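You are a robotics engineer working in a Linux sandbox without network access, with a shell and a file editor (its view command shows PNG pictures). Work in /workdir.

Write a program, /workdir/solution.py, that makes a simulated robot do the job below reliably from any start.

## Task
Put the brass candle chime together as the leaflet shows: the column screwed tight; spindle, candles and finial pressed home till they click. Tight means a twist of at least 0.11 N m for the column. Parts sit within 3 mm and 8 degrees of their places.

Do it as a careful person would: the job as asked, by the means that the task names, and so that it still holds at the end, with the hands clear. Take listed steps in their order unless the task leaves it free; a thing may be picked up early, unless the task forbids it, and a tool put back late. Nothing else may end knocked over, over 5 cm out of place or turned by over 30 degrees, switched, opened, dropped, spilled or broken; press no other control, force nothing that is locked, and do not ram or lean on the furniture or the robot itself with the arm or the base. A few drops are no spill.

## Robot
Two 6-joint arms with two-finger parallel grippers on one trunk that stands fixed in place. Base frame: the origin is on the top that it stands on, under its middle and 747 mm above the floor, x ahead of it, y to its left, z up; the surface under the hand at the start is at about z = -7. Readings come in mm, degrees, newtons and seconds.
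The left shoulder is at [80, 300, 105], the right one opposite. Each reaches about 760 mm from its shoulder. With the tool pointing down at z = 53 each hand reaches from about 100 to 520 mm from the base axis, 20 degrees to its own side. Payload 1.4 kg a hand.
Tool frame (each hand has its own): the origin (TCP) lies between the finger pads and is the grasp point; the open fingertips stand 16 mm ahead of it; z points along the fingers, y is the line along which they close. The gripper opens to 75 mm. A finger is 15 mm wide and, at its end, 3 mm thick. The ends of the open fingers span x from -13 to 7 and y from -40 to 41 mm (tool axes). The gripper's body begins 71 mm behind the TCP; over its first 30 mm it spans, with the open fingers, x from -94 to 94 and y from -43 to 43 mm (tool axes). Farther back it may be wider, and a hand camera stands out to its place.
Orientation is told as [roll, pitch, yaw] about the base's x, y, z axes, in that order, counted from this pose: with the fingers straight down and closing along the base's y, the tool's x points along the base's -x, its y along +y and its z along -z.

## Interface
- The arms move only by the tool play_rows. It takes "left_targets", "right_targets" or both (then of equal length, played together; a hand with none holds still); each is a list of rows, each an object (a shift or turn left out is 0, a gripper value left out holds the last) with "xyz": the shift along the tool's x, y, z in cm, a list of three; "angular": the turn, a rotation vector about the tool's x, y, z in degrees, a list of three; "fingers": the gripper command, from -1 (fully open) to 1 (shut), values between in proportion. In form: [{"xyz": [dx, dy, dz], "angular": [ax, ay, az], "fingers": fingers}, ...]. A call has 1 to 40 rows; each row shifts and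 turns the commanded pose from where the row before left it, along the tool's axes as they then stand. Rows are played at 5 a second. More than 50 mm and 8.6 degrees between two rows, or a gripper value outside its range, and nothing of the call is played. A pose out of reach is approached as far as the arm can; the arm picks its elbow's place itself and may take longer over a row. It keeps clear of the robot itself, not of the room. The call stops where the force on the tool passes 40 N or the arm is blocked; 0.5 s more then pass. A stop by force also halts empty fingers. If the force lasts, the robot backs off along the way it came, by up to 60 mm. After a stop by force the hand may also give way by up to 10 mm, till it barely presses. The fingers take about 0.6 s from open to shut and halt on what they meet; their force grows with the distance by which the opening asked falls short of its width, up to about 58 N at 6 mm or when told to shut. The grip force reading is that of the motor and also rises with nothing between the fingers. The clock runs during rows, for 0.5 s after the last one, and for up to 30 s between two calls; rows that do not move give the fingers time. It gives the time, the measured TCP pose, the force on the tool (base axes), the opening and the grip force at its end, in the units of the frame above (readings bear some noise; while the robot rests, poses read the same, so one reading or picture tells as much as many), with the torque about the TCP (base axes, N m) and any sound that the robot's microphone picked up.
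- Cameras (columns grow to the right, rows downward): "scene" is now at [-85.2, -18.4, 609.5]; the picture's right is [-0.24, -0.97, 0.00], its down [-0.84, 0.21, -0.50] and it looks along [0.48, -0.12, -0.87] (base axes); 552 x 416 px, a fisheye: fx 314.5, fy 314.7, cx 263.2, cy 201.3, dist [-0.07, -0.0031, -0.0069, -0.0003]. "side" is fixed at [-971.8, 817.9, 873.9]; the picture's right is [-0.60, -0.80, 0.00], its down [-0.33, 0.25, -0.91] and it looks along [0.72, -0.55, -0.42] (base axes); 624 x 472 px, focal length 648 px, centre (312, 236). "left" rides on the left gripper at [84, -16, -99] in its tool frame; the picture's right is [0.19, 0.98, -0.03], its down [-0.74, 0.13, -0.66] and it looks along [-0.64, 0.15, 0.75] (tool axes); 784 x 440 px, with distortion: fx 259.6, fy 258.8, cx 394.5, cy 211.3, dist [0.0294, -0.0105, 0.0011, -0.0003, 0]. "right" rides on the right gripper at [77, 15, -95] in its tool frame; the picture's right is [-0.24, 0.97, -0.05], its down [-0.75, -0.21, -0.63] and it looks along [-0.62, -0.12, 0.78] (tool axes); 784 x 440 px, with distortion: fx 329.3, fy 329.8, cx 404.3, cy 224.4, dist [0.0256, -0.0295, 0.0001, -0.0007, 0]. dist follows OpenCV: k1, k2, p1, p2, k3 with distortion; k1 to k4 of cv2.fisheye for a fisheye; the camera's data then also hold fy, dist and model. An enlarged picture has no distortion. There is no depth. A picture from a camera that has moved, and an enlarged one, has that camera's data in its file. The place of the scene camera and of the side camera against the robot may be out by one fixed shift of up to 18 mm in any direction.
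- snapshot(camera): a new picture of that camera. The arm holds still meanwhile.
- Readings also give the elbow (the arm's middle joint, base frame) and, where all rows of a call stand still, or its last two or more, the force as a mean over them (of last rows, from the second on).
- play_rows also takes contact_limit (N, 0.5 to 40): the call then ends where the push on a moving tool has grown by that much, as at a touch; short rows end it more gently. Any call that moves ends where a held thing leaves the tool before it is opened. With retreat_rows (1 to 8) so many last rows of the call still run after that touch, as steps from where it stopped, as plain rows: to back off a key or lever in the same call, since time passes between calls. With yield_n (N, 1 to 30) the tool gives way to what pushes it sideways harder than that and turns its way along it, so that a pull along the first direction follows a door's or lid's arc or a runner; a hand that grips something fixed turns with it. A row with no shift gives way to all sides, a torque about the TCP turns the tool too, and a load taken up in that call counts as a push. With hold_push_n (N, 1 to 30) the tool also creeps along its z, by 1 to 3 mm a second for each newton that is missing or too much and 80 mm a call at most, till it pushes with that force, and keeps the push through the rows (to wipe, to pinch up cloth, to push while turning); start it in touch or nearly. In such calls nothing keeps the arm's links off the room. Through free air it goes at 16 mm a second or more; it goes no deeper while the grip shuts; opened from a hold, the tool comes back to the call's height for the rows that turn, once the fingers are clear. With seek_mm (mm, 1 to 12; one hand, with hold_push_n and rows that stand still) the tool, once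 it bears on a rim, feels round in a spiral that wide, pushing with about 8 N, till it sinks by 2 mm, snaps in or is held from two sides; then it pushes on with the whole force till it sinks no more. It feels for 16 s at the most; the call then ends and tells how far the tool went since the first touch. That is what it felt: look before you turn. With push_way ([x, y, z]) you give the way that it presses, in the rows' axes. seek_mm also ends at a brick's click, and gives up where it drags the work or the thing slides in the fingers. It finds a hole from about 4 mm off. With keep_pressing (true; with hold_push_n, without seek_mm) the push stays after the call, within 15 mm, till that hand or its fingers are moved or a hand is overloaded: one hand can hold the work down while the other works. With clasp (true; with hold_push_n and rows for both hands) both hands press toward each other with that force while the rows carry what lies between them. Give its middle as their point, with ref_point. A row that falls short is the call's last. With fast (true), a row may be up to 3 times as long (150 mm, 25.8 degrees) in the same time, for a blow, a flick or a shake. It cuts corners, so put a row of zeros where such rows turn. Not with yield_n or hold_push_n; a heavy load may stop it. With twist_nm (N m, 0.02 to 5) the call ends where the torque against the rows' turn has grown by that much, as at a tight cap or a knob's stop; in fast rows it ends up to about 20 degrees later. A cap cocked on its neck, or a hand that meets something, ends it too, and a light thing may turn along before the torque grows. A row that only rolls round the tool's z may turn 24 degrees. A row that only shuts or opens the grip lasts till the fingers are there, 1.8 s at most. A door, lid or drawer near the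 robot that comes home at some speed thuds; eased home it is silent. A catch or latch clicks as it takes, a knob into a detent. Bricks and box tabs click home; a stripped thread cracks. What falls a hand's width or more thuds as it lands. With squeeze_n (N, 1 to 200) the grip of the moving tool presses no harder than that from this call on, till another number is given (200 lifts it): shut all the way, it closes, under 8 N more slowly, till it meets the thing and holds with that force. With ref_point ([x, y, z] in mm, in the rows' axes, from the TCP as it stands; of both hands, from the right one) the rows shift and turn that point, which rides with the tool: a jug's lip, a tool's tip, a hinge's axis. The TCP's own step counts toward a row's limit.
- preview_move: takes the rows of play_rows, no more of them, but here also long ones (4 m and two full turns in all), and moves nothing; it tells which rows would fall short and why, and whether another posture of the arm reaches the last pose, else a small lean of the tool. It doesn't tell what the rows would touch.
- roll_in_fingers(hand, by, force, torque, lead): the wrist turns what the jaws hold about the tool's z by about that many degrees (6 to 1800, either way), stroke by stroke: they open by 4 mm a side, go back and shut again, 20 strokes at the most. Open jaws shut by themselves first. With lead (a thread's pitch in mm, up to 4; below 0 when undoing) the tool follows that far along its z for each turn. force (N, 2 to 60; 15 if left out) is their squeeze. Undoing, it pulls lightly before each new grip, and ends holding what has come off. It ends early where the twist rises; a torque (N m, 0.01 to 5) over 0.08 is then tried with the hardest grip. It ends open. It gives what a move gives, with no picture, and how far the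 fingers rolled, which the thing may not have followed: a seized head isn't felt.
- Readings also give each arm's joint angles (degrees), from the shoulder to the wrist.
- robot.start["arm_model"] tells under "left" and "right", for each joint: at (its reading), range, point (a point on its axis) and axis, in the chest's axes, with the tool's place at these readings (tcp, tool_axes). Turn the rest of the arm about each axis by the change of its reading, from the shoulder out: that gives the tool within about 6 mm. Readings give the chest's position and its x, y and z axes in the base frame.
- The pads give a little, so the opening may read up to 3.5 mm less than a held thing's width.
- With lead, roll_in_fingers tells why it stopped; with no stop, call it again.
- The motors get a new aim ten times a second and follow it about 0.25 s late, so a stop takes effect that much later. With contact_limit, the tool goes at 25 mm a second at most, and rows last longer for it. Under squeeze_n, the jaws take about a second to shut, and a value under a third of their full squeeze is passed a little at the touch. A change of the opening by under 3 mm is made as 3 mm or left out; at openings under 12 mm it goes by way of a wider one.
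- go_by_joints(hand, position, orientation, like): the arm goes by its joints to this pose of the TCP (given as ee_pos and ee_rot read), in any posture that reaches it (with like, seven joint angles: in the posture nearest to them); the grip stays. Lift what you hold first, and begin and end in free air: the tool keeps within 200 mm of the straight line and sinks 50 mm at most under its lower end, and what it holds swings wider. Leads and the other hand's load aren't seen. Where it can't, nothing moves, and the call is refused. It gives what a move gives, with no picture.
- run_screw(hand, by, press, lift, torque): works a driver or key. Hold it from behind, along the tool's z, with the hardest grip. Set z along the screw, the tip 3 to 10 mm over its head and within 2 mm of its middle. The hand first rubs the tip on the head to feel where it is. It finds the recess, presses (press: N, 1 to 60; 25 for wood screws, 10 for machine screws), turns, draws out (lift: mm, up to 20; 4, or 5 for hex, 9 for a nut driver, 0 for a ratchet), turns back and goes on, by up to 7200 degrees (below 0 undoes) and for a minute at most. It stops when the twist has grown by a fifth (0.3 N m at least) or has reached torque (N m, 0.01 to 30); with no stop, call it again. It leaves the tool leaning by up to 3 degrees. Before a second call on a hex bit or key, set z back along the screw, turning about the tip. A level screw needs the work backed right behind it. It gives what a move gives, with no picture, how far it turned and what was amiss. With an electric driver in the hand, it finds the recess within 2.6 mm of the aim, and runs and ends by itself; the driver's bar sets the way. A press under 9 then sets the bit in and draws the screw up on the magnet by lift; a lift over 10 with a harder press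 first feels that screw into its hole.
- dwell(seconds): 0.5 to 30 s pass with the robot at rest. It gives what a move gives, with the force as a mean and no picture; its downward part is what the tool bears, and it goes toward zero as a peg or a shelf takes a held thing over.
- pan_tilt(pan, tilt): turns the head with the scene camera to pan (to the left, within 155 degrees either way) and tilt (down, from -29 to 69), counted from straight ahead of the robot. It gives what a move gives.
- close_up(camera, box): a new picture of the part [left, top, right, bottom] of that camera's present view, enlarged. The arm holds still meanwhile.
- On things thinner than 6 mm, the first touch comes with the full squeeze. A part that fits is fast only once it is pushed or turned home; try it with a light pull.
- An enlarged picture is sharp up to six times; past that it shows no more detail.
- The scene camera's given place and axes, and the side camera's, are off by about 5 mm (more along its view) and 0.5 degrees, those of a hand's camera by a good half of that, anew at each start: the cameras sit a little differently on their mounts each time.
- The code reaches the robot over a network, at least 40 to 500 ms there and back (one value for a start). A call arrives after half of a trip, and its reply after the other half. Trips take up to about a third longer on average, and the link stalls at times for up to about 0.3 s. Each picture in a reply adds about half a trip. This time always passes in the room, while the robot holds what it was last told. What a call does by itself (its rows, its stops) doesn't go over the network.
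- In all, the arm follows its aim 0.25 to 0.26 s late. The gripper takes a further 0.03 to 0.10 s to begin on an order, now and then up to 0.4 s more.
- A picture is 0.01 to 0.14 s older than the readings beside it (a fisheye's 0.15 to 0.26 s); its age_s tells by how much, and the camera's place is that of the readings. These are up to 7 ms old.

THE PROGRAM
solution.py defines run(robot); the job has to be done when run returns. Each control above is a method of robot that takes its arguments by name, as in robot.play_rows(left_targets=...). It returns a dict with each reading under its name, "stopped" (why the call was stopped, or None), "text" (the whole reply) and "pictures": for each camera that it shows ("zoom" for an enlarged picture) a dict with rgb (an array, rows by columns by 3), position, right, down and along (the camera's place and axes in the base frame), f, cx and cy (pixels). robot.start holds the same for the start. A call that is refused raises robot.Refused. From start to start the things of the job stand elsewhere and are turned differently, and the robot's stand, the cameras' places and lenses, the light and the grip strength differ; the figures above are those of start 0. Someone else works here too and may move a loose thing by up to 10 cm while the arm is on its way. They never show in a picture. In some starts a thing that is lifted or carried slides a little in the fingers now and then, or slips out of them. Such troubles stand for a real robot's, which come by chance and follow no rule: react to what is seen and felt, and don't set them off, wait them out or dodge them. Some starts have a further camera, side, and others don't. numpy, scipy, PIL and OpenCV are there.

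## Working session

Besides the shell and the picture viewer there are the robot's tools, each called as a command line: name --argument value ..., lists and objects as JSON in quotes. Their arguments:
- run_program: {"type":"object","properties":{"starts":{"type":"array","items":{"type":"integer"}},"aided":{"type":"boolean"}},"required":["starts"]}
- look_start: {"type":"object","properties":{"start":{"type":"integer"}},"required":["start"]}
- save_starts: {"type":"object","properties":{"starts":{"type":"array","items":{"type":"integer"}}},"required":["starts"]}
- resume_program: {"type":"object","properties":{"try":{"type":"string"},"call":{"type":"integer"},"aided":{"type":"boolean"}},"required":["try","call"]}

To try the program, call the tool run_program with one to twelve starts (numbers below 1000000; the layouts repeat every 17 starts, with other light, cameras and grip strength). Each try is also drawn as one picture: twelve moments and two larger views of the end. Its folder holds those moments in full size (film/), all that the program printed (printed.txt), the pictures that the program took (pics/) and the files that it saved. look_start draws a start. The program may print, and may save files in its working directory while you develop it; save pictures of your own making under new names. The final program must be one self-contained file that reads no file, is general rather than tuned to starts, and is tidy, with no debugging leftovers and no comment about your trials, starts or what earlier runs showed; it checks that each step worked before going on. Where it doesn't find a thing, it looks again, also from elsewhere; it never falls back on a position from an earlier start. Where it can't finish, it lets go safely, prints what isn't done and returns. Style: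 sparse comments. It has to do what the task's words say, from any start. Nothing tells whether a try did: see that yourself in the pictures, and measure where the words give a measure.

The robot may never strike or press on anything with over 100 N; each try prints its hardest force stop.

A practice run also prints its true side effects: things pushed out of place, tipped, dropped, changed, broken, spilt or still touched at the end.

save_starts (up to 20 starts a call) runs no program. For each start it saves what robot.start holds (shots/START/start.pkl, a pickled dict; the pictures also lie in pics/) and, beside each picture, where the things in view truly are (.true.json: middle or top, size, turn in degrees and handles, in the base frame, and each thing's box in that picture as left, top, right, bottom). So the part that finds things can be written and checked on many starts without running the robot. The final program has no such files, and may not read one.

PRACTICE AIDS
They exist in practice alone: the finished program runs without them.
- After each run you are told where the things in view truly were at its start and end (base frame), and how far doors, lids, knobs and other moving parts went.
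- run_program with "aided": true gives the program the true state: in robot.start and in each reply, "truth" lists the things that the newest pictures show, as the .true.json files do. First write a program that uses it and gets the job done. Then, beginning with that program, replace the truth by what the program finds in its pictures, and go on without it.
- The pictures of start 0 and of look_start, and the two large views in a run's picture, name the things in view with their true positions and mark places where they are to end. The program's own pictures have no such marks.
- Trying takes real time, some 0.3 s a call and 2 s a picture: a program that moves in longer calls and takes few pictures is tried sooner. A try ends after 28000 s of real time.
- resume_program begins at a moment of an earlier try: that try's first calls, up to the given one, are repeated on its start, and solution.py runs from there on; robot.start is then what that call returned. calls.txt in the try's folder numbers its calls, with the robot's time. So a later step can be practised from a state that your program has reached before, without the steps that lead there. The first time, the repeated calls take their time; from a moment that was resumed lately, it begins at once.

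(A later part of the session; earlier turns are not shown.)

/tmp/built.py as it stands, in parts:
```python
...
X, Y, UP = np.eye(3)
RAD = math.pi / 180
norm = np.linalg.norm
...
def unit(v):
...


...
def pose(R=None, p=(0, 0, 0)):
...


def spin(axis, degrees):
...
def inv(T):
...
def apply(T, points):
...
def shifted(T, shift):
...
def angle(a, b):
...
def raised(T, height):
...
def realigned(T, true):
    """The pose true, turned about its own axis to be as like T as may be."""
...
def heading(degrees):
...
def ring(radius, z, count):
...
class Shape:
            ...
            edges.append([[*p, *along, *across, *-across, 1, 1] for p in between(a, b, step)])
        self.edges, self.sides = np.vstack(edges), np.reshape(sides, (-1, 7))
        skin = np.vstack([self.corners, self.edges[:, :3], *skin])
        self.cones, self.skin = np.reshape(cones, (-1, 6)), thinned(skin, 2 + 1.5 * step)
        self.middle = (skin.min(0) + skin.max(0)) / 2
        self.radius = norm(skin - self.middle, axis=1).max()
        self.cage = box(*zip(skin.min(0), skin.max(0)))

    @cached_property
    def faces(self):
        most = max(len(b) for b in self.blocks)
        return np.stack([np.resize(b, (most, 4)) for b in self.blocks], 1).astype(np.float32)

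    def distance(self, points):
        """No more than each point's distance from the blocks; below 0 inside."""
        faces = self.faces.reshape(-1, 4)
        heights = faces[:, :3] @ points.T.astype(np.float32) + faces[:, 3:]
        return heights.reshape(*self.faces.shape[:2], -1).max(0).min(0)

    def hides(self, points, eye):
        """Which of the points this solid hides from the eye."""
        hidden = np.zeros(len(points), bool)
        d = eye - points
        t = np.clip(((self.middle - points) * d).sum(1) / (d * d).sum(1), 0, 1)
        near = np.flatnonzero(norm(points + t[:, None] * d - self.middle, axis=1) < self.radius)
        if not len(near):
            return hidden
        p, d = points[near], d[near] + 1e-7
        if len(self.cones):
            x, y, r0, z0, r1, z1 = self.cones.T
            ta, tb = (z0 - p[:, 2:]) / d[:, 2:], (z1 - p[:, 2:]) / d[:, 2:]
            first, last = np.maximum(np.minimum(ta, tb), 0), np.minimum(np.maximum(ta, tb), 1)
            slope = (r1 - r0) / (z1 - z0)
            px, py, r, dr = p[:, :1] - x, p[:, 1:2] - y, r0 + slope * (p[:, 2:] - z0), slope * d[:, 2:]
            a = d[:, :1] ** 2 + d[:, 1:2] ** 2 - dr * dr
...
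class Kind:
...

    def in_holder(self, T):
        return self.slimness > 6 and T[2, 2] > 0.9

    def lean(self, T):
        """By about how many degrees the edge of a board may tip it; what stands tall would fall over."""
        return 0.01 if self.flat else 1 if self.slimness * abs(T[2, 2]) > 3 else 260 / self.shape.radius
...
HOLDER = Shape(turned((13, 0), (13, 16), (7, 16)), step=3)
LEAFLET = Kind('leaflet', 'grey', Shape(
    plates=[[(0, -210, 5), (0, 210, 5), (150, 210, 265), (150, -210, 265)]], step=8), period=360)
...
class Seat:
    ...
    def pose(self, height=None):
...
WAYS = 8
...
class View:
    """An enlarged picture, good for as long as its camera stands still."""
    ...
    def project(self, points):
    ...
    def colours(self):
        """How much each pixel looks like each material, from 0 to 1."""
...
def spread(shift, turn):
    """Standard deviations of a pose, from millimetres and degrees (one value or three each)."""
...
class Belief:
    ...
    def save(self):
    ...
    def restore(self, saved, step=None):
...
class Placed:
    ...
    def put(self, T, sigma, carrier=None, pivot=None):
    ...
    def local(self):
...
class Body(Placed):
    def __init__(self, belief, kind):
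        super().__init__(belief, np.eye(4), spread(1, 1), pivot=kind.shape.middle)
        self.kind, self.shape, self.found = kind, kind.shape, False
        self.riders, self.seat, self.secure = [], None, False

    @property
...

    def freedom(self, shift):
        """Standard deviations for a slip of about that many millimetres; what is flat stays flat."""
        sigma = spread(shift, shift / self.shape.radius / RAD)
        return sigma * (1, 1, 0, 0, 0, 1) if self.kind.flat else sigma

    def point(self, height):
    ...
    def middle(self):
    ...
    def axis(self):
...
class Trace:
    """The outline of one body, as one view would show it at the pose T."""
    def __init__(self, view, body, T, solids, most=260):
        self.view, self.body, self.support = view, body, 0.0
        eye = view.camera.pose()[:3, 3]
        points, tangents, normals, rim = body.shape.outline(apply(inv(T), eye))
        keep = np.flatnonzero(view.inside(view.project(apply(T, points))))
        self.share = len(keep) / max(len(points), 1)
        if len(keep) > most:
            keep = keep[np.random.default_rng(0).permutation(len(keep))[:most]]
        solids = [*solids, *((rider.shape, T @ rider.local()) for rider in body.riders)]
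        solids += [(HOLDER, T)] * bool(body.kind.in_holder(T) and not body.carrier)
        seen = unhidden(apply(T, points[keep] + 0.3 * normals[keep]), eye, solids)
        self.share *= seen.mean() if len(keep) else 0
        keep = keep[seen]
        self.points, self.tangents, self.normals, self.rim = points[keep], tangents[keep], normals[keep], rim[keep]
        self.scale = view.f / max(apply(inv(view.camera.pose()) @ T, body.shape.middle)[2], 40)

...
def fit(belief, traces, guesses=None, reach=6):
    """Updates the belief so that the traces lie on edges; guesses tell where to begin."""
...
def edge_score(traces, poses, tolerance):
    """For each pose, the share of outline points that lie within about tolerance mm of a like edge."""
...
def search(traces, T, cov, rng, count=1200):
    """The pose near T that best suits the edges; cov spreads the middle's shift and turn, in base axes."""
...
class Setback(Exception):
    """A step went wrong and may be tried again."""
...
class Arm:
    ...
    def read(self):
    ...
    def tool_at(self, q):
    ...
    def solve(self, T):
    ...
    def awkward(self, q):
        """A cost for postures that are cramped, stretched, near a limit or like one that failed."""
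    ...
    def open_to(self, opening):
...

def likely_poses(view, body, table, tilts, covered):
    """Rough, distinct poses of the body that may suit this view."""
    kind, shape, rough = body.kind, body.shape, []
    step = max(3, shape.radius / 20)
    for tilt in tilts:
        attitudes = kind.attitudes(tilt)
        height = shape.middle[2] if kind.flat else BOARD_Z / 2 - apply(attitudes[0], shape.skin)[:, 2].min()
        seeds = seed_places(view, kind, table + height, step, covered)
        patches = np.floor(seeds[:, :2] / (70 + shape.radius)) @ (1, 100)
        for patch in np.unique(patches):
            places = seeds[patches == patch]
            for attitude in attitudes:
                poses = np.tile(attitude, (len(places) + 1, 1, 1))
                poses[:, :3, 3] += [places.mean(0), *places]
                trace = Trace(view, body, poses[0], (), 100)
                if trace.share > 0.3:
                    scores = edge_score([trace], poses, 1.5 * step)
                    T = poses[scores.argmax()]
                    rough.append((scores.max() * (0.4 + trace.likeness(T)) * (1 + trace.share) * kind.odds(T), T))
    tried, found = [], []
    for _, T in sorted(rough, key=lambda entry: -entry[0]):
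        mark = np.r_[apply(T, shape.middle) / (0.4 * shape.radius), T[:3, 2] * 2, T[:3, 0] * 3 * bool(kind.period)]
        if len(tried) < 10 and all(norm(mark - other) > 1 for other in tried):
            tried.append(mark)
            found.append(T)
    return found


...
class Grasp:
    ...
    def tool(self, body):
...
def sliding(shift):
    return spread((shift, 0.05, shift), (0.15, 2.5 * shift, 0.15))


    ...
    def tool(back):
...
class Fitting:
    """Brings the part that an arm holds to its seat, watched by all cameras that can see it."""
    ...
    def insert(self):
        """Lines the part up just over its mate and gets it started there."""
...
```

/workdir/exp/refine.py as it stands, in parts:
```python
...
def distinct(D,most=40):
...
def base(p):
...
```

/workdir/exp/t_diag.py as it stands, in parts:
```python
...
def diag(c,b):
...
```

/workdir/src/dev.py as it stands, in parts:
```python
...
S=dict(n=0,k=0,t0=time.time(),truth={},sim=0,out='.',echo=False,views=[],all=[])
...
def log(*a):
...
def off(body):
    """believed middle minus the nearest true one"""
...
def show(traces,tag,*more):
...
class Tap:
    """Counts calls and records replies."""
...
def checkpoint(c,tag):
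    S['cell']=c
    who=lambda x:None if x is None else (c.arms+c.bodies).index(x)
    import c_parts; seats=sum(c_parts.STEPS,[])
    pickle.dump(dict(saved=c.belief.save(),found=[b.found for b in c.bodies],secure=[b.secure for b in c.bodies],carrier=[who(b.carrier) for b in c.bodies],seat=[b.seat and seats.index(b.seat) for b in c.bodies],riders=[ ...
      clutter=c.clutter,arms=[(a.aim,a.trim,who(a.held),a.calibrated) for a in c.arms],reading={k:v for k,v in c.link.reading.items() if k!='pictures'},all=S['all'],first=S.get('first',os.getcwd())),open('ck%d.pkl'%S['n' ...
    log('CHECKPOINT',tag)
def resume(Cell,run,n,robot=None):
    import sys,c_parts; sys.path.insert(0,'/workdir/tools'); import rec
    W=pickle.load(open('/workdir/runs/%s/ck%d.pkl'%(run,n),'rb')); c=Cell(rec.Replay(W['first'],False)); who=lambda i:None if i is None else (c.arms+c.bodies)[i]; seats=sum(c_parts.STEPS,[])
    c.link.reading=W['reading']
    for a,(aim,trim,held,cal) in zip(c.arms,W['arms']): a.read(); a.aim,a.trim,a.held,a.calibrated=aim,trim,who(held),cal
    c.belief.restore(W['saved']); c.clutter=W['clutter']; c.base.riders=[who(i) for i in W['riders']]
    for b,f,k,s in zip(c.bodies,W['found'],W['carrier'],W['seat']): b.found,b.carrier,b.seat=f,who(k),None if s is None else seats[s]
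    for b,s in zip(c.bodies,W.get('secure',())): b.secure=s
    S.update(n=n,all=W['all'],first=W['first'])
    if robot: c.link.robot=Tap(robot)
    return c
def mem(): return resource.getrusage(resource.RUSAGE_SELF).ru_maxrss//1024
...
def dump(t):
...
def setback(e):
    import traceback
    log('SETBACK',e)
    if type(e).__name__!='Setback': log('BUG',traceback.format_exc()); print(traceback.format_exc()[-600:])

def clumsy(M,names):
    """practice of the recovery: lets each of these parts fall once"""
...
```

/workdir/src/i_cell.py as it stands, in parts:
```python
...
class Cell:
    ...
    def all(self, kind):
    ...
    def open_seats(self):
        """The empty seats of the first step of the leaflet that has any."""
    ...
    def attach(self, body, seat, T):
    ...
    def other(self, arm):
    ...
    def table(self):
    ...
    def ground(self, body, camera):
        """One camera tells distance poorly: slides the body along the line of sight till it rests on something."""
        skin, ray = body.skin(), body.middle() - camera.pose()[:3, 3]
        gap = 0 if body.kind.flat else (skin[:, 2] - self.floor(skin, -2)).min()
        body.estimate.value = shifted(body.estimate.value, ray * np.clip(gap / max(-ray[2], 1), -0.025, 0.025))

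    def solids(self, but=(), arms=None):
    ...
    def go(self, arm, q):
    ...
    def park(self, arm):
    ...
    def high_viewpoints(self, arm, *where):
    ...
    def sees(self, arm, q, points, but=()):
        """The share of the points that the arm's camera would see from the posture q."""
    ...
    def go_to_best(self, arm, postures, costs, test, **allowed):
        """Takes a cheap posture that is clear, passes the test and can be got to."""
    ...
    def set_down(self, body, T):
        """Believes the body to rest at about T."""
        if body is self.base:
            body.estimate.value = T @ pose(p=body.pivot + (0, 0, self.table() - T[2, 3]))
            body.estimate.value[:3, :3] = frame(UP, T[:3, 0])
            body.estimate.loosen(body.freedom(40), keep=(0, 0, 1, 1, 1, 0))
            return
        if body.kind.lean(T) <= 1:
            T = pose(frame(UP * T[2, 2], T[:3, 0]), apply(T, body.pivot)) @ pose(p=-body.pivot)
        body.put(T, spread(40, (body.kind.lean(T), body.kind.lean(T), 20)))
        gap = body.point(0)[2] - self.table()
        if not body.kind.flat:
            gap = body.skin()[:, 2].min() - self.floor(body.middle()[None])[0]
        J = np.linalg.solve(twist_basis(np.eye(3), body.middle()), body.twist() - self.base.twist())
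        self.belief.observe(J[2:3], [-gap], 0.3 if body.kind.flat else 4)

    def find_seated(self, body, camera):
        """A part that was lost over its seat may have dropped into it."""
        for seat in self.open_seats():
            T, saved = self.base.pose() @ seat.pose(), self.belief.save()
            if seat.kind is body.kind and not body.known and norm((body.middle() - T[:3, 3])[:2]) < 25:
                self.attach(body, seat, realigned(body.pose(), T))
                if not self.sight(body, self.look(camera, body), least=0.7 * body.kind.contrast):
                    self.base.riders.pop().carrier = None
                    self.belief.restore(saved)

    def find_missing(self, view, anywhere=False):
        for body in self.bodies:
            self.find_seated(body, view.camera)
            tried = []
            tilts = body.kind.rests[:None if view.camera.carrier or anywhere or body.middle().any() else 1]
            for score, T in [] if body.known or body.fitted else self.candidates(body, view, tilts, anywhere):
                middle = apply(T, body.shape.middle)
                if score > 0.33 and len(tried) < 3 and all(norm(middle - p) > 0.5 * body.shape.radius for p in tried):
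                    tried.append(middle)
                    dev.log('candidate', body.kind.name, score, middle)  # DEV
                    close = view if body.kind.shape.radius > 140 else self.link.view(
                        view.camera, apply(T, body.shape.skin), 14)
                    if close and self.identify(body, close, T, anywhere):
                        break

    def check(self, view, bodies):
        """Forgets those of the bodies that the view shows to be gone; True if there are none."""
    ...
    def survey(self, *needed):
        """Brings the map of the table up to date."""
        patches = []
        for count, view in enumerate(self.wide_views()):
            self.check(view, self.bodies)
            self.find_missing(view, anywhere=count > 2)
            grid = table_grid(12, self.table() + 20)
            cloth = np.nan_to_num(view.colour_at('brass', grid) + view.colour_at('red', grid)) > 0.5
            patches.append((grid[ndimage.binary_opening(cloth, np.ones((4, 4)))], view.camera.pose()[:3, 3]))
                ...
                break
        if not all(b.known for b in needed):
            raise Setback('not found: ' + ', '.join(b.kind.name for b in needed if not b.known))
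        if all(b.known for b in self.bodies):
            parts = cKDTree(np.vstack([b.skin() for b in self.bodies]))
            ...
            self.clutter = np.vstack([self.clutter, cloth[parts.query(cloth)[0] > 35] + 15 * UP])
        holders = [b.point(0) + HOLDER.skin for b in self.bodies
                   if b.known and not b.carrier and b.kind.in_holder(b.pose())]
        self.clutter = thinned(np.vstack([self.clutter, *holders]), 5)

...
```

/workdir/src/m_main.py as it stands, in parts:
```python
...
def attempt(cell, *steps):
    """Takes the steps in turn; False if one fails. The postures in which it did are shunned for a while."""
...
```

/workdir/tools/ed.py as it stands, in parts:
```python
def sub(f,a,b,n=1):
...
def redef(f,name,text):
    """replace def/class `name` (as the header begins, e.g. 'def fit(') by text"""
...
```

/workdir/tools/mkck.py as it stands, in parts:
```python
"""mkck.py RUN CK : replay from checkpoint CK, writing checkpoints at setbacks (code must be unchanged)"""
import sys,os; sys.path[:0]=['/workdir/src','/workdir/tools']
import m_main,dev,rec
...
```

```bash
cd /workdir; rm tools/mkck.py; cp -r src v/src_044; cat > /tmp/e.py <<'EOF'
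import sys; sys.path.insert(0,'/workdir/tools')
from ed import *
# ---- dev
sub('dev.py','''    if robot: c.link.robot=Tap(robot)
''','''    for b,s in zip(c.bodies,W.get('perched',())): b.perched=s
    if robot:
        c.link.robot=Tap(robot); c.link.reading=robot.start
        if robot.start['time_s']>W['reading']['time_s']+3:
            for a in c.arms: a.read(); a.aim,a.adrift,a.closed=a.reported,True,bool(a.held)
''')
sub('dev.py',"found=[b.found for b in c.bodies],","found=[b.found for b in c.bodies],perched=[b.perched for b in c.bodies],")
open('/workdir/src/dev.py','a').write('''
def butter(M,names,seed=0):
    """practice of the recovery: lets each of these parts fall once over the chime"""
    names=list(names); low=M.Fitting.insert; rng=np.random.default_rng(seed)
    def f(s):
        b=s.body
        if b.kind.name not in names: return low(s)
        names.remove(b.kind.name)
        s.cell.go(s.arm,s.arm.solve(M.shifted(s.tool(s.seat.meet+rng.uniform(12,35)),rng.normal(0,2.5,3)*(1,1,0))))
        s.arm.open_to(s.arm.opening+12); log('THUD dropped',b.kind.name,b.middle()); raise M.Setback('dropped')
    M.Fitting.insert=f
def scene(c,views,body,spot):
    if S.get('offline'): return
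    checkpoint(c,'scene'); os.makedirs('/workdir/v/scenes',exist_ok=True); run=os.path.basename(os.getcwd())
    pickle.dump(dict(run=run,n=S['n'],body=c.bodies.index(body),spot=spot,views=[(v.camera.name,cv2.imencode('.png',v.rgb)[1],v.f,v.centre) for v in views],reported=[a.reported for a in c.arms]),open('/workdir/v/scenes/%s_%04d_%s.pkl'%(run,S['n'],body.kind.name[:3]),'wb'))
''')
sub('dev.py','''    log('SETBACK',e)
''','''    log('SETBACK',e)
    S['lost']=S.get('lost',0)+('not found' in str(e) or 'cannot be got' in str(e))
    if S['lost']>S.get('most',99): raise SystemError('dev: given up')
''')
# ---- view
sub('d_view.py','''    @cached_property
    def edge_distance(self):
        """For each of WAYS edge directions, every pixel's distance to the nearest such edge."""
        gx, gy = self.slopes
        found = cv2.Canny((8 * gx).astype(np.int16), (8 * gy).astype(np.int16), 10 * self.grain, 20 * self.grain,
                          L2gradient=True)
''','''    @cached_property
    def edges(self):
        gx, gy = ((8 * g).astype(np.int16) for g in self.slopes)
        return cv2.Canny(gx, gy, 10 * self.grain, 20 * self.grain, L2gradient=True)

    def without(self, traces):
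        """A copy of the view whose edges leave out those along these traces."""
        view = View(self.camera, self.rgb, self.f, self.centre)
        for t in traces:
            ends = t.points[:, None] + t.tangents[:, None] * [[-2], [2]]
            strokes = self.project(apply(t.body.pose(), ends)).round().astype(np.int32)
            cv2.polylines(view.edges, strokes, False, 0, round(2 + t.scale))
        return view

    @cached_property
    def edge_distance(self):
        """For each of WAYS edge directions, every pixel's distance to the nearest such edge."""
        (gx, gy), found = self.slopes, self.edges
''')
sub('e_belief.py','''        self.riders, self.seat, self.secure = [], None, False
''','''        self.riders, self.seat, self.secure, self.perched = [], None, False, False
''')
sub('e_belief.py','''        solids += [(HOLDER, T)] * bool(body.kind.in_holder(T) and not body.carrier)
''','''        solids += [(HOLDER, T)] * body.in_holder(T)
''')
sub('e_belief.py','''    def freedom(self, shift):
''','''    def in_holder(self, T):
        return bool(self.kind.slimness > 6 and T[2, 2] > 0.9 and not self.carrier and not self.perched)

    def freedom(self, shift):
''')
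redef('c_parts.py','def in_holder(','')
sub('i_cell.py','''        holders = [b.point(0) + HOLDER.skin for b in self.bodies
                   if b.known and not b.carrier and b.kind.in_holder(b.pose())]
''','''        holders = [b.point(0) + HOLDER.skin for b in self.bodies if b.known and b.in_holder(b.pose())]
''')
sub('i_cell.py','''        gap = 0 if body.kind.flat else''','''        gap = 0 if body.kind.flat or body.perched else''')
sub('i_cell.py','''        """Believes the body to rest at about T."""
''','''        """Believes the body to rest at about T."""
        body.perched = False
''')
# ---- finding
sub('h_find.py','''    tried, found = [], []
    for _, T in sorted(rough, key=lambda entry: -entry[0]):
        mark = np.r_[apply(T, shape.middle) / (0.4 * shape.radius), T[:3, 2] * 2, T[:3, 0] * 3 * bool(kind.period)]
        if len(tried) < 10 and all(norm(mark - other) > 1 for other in tried):
            tried.append(mark)
            found.append(T)
    return found
''','''    return distinct(kind, rough, 10)


def fallen_poses(views, body, spot):
    """Rough poses, at any angle and height round the spot, that may suit the edges of all views."""
    kind, shape, rough, votes = body.kind, body.shape, [], 0
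    step = 3 + shape.radius / 22
    grid = spot + np.mgrid[-135:135:step, -135:135:step, 4:205:step].reshape(3, -1).T
    for view in views:
        coloured = cv2.dilate(view.colours[kind.colour], np.ones((5, 5)))
        blur = 0.4 * shape.radius * view.f / norm(spot - view.camera.pose()[:3, 3])
        density = np.sqrt(cv2.GaussianBlur((coloured + 0.1) * view.edges, (0, 0), blur))
        votes = votes + ndimage.map_coordinates(density / density.max(), view.project(grid).T[::-1], order=0)
    places = grid[np.argsort(-votes)[:3000]]
    for tilt, roll in itertools.product(range(0, 181, 12), range(0, kind.period or 1, 15)):
        for yaw in np.linspace(0, 360, int(2 + 30 * math.sin(tilt * RAD)))[1:]:
            poses = np.tile(spin(2, yaw) @ spin(1, tilt) @ spin(2, roll) @ pose(p=-shape.middle), (len(places), 1, 1))
            poses[:, :3, 3] += places
            scores = edge_score([t for view in views if (t := Trace(view, body, poses[0], (), 70))], poses, step)
            rough.append((scores.max(), poses[scores.argmax()].copy()))
    return distinct(kind, rough, 24)
''')
sub('h_find.py','''def likely_poses(''','''def distinct(kind, scored, most):
    """The best of these scored poses that differ from each other."""
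    shape, marks, found = kind.shape, [], []
    for _, T in sorted(scored, key=lambda pair: -pair[0]):
        mark = np.r_[apply(T, shape.middle) / (0.4 * shape.radius), T[:3, 2] * 2, T[:3, 0] * 3 * bool(kind.period)]
        if len(marks) < most and all(norm(mark - other) > 1 for other in marks):
            marks.append(mark)
            found.append(T)
    return found


def likely_poses(''')
redef('i_cell.py','def find_seated(','''
    def views_round(self, spot):
        """What the head and both hands see of the space over the spot."""
        marks = spot + np.vstack([ring(125, 0, 12), ring(60, 190, 6)])
        for arm in self.arms:
            self.park(arm)
        views = [self.link.view(self.head, marks, 10)]
        for arm in self.arms:
            postures = self.high_viewpoints(arm, spot + 60 * UP, 260, 400, 25, 60)
            eyes = (arm.tool_at(postures) @ arm.camera.local())[:, :3, 3]
            costs = arm.awkward(postures) - 4 * unit(eyes - spot) @ heading(-arm.inward * self.rng.uniform(50, 110))
            if self.go_to_best(arm, postures, costs, lambda q: self.sees(arm, q, marks, self.bodies) > 0.85):
                views.append(self.link.view(arm.camera, marks, 10))
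        return list(filter(None, views))

    def find_fallen(self, body, spot, views):
        """Looks for a part that has fallen against or onto other things, or into its seat."""
        def traces(of, T, within, most=260):
            return [t for view in within if len(t := Trace(view, of, T, self.solids(
                [of, *of.riders], self.arms * bool(view.camera.carrier)), most)) > 12]

        def polish(T, *scales):
            score = 0
            for scale in scales:
                if seen := traces(body, T, fresh):
                    T, score = search(seen, T, np.diag(spread(4 * scale, 7 * scale) ** 2), self.rng, 600)
                    score *= 0.6 + 0.4 * sum(t.share for t in seen) / len(views)
            return score, T

        dev.scene(self, views, body, spot)  # DEV
        others, body.perched = [b for b in self.bodies if b.known], True
        for view in views:
            self.check(view, [b for b in others if b.kind is not LEAFLET])
        fresh = [view.without([t for b in others for t in traces(b, b.pose(), [view], 5000)]) for view in views]
        seats = {seat: self.base.pose() @ seat.pose() for seat in self.open_seats() if seat.kind is body.kind}
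        hints = [T @ spin(2, roll) for T in seats.values() for roll in range(0, body.kind.period or 1, 15)]
        scored = [polish(T, 1, 0.4) for T in hints + fallen_poses(fresh, body, spot)]
        dev.S['scored'] = scored, fresh  # DEV
        score, T = max((polish(T, 0.5, 0.15) for T in distinct(body.kind, scored, 4)), key=lambda pair: pair[0])
        saved, seen = self.belief.save(), traces(body, T, views)
        if score > 0.25:
            body.put(T, spread(5, 8))
            fit(self.belief, seen, {body: T})
            dev.show(seen, 'fallen', score, dev.off(body))  # DEV
            body.found = bool(np.average([t.support for t in seen], weights=[len(t) for t in seen]) > 0.55 * body.kind.contrast)
        if not body.found:
            body.perched = False
            return self.belief.restore(saved)
        for seat, home in seats.items():
            x, y, z = apply(inv(home), body.middle()) - body.shape.middle
            if math.hypot(x, y) < 4 and angle(body.axis(), UP) < 7 and seat.home + z < seat.meet - 4:
                self.attach(body, seat, realigned(body.pose(), raised(home, z)))
''')
sub('i_cell.py','''            self.find_seated(body, view.camera)
''','')
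sub('i_cell.py','''        patches = []
        for count, view''','''        def search_round(spot, within):
            for body in needed:
                if not body.known and not body.kind.flat and norm((body.middle() - spot)[:2]) < within:
                    self.find_fallen(body, spot, self.views_round(spot))

        patches = []
        search_round(self.base.point(0), 115 * self.base.known)
        for count, view''')
sub('i_cell.py','''        if not all(b.known for b in needed):
            raise Setback('not found''','''        for b in [b for b in needed if not b.known and b.middle().any()] + [self.base]:
            search_round(np.r_[b.middle()[:2], self.table()], 300)
        if not all(b.known for b in needed):
            raise Setback('not found''')
# ---- slides
sub('k_work.py','''    return spread((shift, 0.05, shift), (0.15, 2.5 * shift, 0.15))
''','''    return spread((shift, 0.05, shift), (0.08 * shift ** 2, 2.5 * shift, 0.08 * shift ** 2))
''')
EOF
python3 /tmp/e.py; python3 tools/build.py /tmp/built.py -u; grep -n "middle().any()" src/*.py; cat > solution.py <<'EOF'
import sys; sys.path.insert(0,'/workdir/src')
import m_main,dev
def run(robot):
    c=dev.resume(m_main.Cell,'044_start49',72,robot)
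    m_main.attempt(c,m_main.recover,m_main.advance)
EOF
```

```text
unused run
unused numpy
unused __len__
long 1603 body.found = bool(np.average([t.support for t in seen], weig
2397 lines
src/i_cell.py:281:            tilts = body.kind.rests[:None if view.camera.carrier or anywhere or body.middle().any() else 1]
src/i_cell.py:330:            clue = missing.middle() if missing.middle().any() else board.middle()
src/i_cell.py:360:        for b in [b for b in needed if not b.known and b.middle().any()] + [self.base]:
```

resume_program --try "044_start49" --call 72 --aided true

```text
start 49: the program ran to its end; ended at 365 s after 76 calls; force stops 0; side effects: none; picture: runs/045_start49/film.png
truly, at the start (base frame, mm): chime base middle [346.0, 51.0, 45.0], turned -97.0 degrees; boat carousel middle [148.0, -188.0, 38.0], turned 118.0 degrees; fan wheel middle [318.0, -265.0, 15.0], turned 45.0 degrees; bell middle [459.0, 304.0, 18.0], turned -71.0 degrees; bell middle [476.0, 145.0, 10.0], turned 173.0 degrees; column middle [111.0, -13.0, 8.0], turned 175.0 degrees; spindle middle [369.0, -150.0, 60.0], turned -105.0 degrees; finial middle [289.0, -42.0, 5.0], turned 169.0 degrees; chime candle middle [298.0, 335.0, 46.0], turned 154.0 degrees; chime candle middle [362.0, 326.0, 46.0], turned 174.0 degrees; chime candle middle [263.0, 252.0, 46.0], turned 102.0 degrees; chime candle middle [327.0, 224.0, 46.0], turned 131.0 degrees; candle board middle [345.0, 266.0, 7.0], turned -113.0 degrees; brass parts board middle [276.0, -209.0, 7.0], turned -105.0 degrees; leaflet middle [599.0, 45.0, 128.0], turned -99.0 degrees; orange t-shirt middle [104.0, -574.0, 30.0], its own corners (two of the hem, then the upper outer ends) [[58.0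, -572.0, -2.0], [97.0, -586.0, -4.0], [137.0, -653.0, -4.0], [102.0, -470.0, -4.0]], the middle of its top edge [159.0, -570.0, 2.0], 20% lying open
truly, at the end (base frame, mm): chime base middle [346.0, 51.0, 45.0], turned -98.0 degrees; boat carousel middle [148.0, -188.0, 38.0], turned 118.0 degrees; fan wheel middle [318.0, -265.0, 15.0], turned 45.0 degrees; bell middle [459.0, 304.0, 18.0], turned -71.0 degrees; bell middle [476.0, 145.0, 10.0], turned 173.0 degrees; column middle [346.0, 51.0, 54.0], turned -74.0 degrees; spindle middle [369.0, -150.0, 60.0], turned -105.0 degrees; finial middle [289.0, -42.0, 5.0], turned 169.0 degrees; chime candle middle [298.0, 335.0, 46.0], turned 154.0 degrees; chime candle middle [362.0, 326.0, 46.0], turned 174.0 degrees; chime candle middle [263.0, 252.0, 46.0], turned 102.0 degrees; chime candle middle [327.0, 224.0, 46.0], turned 131.0 degrees; brass parts board middle [276.0, -209.0, 7.0], turned -105.0 degrees; leaflet middle [599.0, 45.0, 128.0], turned -99.0 degrees; candle board middle [345.0, 266.0, 7.0], turned -113.0 degrees
```

```bash
cd /workdir; cut -c1-150 runs/045*/log.txt | grep -v "/cand\|/parto\|/bell" | head -60
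```

```text
78|160|1 CHECKPOINT scene
78|161|1   sight #1 s/base:0.73(260,1.00) [-0.4 -0.   0.2] [0.7 0.7 0.8] 0.00
78|161|1   sight #6 l/base:0.76(232,0.89) [-1.1  0.5  0. ] [2.4 2.2 3.1] 0.00
78|161|1   sight #10 l/fini:0.52(178,1.00) [0.1 0.1 1. ] [1.5 0.8 2.4] 0.00
79|162|1   sight #11 l/fini:0.77(180,1.00) [ 0.8 -1.3  0.1] [1.6 0.9 2.4] 0.00
79|162|1   sight #14 r/base:0.58(259,1.00) [-0.7  0.4 -0.7] [3.1 2.1 2.5] 0.00
79|162|1   sight #23 r/spin:0.85(69,0.37) [-0.2  0.2  0.1] [0.7 0.7 0.8] 0.00
79|167|6   fallen #24 s/colu:0.79(260,1.00)
79|167|6   fallen #25 l/colu:0.67(204,0.78)
79|167|6   fallen #26 r/colu:0.54(260,1.00) 0.48 off [-0.2 -0.3 -0.3] tilt 22/22
87|187|7 candidate candle 0.83 [359.38 324.8   49.26]
88|189|8 CHECKPOINT next column
88|190|8 PLAN column 0.67 left 0 24.60 16 0.00 off [-0.2 -0.3 -0.3] tilt 22/22
92|200|8   sight #48 l/colu:0.89(225,0.87) [-0.  -0.   0.8] [2.4 2.1 2. ] 0.00
93|201|8   sight #49 l/base:0.83(237,0.90) [-0.1 -0.5 -0.5] [0.7 0.8 0.8] 0.00
93|201|9   sight #51 l/fini:0.39(176,1.00) [-0.2  0.2  0.1] [0.7 0.7 0.7] 0.00
94|202|9   sight #52 l/fini:0.83(178,1.00) [-0.1  0.3 -0.3] [0.7 0.7 0.7] 0.00
95|205|9    settle [-2.32  0.41  0.18] [ 0.23  0.38 -0.44 -0.03 -0.18  0.06]
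96|207|9    settle [-0.16 -0.44 -1.2 ] [ 0.2   0.3  -0.53  0.05  0.   -0.15]
97|208|9   sight #53 l/colu:0.87(210,0.81) [ 0.1 -0.1  0.2] [1.4 1.4 1.1] 0.00
100|211|9   sight #54 l/colu:0.88(215,0.83) [-0.7 -0.5  0.1] [1.3 1.3 1.1] 0.00
100|211|9 grasp miss [-1.63 -0.33  0.45]
102|213|9   sight #55 l/colu:0.86(212,0.82) [-0.3  0.  -0.1] [0.9 1.  0.8] 0.00
102|213|9 grasp miss [-0.91 -0.03 -0.42]
103|215|9 closed 24.00 24.60 [-0.6  0.8  0.6]
105|219|9   sight #56 l/colu:0.88(222,0.85) [-0.1  0.1 -0. ] [1.1 2.4 2.5] 0.00
105|219|9 in hand [-0.01 -0.52  0.18  0.59  0.16 -0.32] 24.00
107|224|9   sight #57 l/base:0.92(260,0.69) [ 0.1  0.  -0. ] [2.1 2.2 1.7] 0.00
108|225|9   sight #60 l/colu:0.88(240,0.92) [-0.3  0.5  0.5] [0.8 2.1 2.1] 0.00
111|241|10   sight #61 l/base:0.88(225,0.83) [0.3 0.9 0.1] [1.4 1.5 1.3] 0.00
112|242|10   sight #62 r/base:0.72(257,0.92) [-0.7  0.6  0.1] [2.  2.5 3.2] 0.00
115|246|10   sight #63 l/base:0.93(207,0.52) [-0.   0.2  0.2] [0.8 0.8 0.8] 0.00
115|246|10   sight #64 s/base:0.79(160,0.60) [-0.2  0.   0.5] [0.7 0.7 0.7] 0.00
115|246|10   sight #65 r/base:0.72(260,0.77) [ 0.1 -0.1 -0. ] [0.8 0.9 1. ] 0.00
115|246|11   sight #66 l/colu:0.83(233,0.90)
115|246|11   sight #67 s/colu:0.84(129,0.50)
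115|246|11   sight #68 r/colu:0.80(154,0.59) [-0.   0.5  0.6] [0.7 0.8 0.8] 0.00
115|246|11 measured 3 [-0.85  0.81 48.95] true r2 h49 y-74 t1
116|251|11    settle [-1.79  0.05  0.8 ] [ 0.22  0.39 -0.41  0.04 -0.04 -0.11]
117|255|11    settle [ 0.02 -0.03 -1.59] [ 0.26  0.39 -0.68  0.34 -0.17  0.13]
120|259|11   sight #69 l/base:0.94(179,0.45) [0.3 0.6 0.4] [1.2 1.3 1. ] 0.00
120|259|11   sight #70 s/base:0.86(142,0.54) [0.3 0.1 0. ] [0.7 0.7 0.7] 0.00
120|259|11   sight #71 r/base:0.77(248,0.68) [0.  0.1 0.2] [1.1 1.1 1. ] 0.00
120|259|11   sight #72 l/colu:0.82(239,0.92)
120|259|11   sight #73 s/colu:0.67(131,0.50)
120|259|11   sight #74 r/colu:0.86(147,0.57) [-0.1  0.3  0.3] [0.7 0.8 0.8] 0.00
120|259|11 measured 3 [-0.76 -0.32 30.16] true r0 h30 y-73 t0
121|263|11 lowered 0 [-1.11 -1.19 25.58] [-0.1 -0.1  3.3] true r1 h26 y-73 t1
122|267|11 lowered 1.50 [-0.76 -1.36 25.49] [-1.2  0.6  0.8] true r1 h26 y-73 t1
123|271|11 lowered 2.50 [-0.64 -1.47 25.62] [-0.7 -0.8  1.4] true r1 h26 y-73 t1
124|276|11 lowered 3.50 [-0.74 -1.39 25.53] [-1.4  0.4  0.9] true r1 h26 y-73 t1
125|281|11 lowered 5 [-0.7  -1.5  25.48] [-0.6 -0.3  1.4] true r1 h26 y-73 t0
127|287|11    settle [ 0.17  0.79 -0.38] [ 0.14  0.26 -0.59  0.19 -0.16  0.28]
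128|291|11    settle [ 0.2  -0.35  1.18] [ 0.15  0.37 -0.55  0.18 -0.14  0.09]
131|295|11   sight #75 l/base:0.93(185,0.46) [0.3 0.8 0.4] [1.4 1.4 1.1] 0.00
131|295|11   sight #76 s/base:0.80(140,0.53) [ 0. -0.  0.] [0.7 0.7 0.7] 0.00
131|295|11   sight #77 r/base:0.78(258,0.72) [-0.1  0.   0.1] [1.1 1.1 1. ] 0.00
131|295|11   sight #78 l/colu:0.82(239,0.92)
131|295|11   sight #79 s/colu:0.73(132,0.51)
131|295|11   sight #80 r/colu:0.85(145,0.56) [-0.   0.   0.2] [0.7 0.8 0.8] 0.00
```

```bash
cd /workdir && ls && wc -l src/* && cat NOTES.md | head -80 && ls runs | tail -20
```

```text
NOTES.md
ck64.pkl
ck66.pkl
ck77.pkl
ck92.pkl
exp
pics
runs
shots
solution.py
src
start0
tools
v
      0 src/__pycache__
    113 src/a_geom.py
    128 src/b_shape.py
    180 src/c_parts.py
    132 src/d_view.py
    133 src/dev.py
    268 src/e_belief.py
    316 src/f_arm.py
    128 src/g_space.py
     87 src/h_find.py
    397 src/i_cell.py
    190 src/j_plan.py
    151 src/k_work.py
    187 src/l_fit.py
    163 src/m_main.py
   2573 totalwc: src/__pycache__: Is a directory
```

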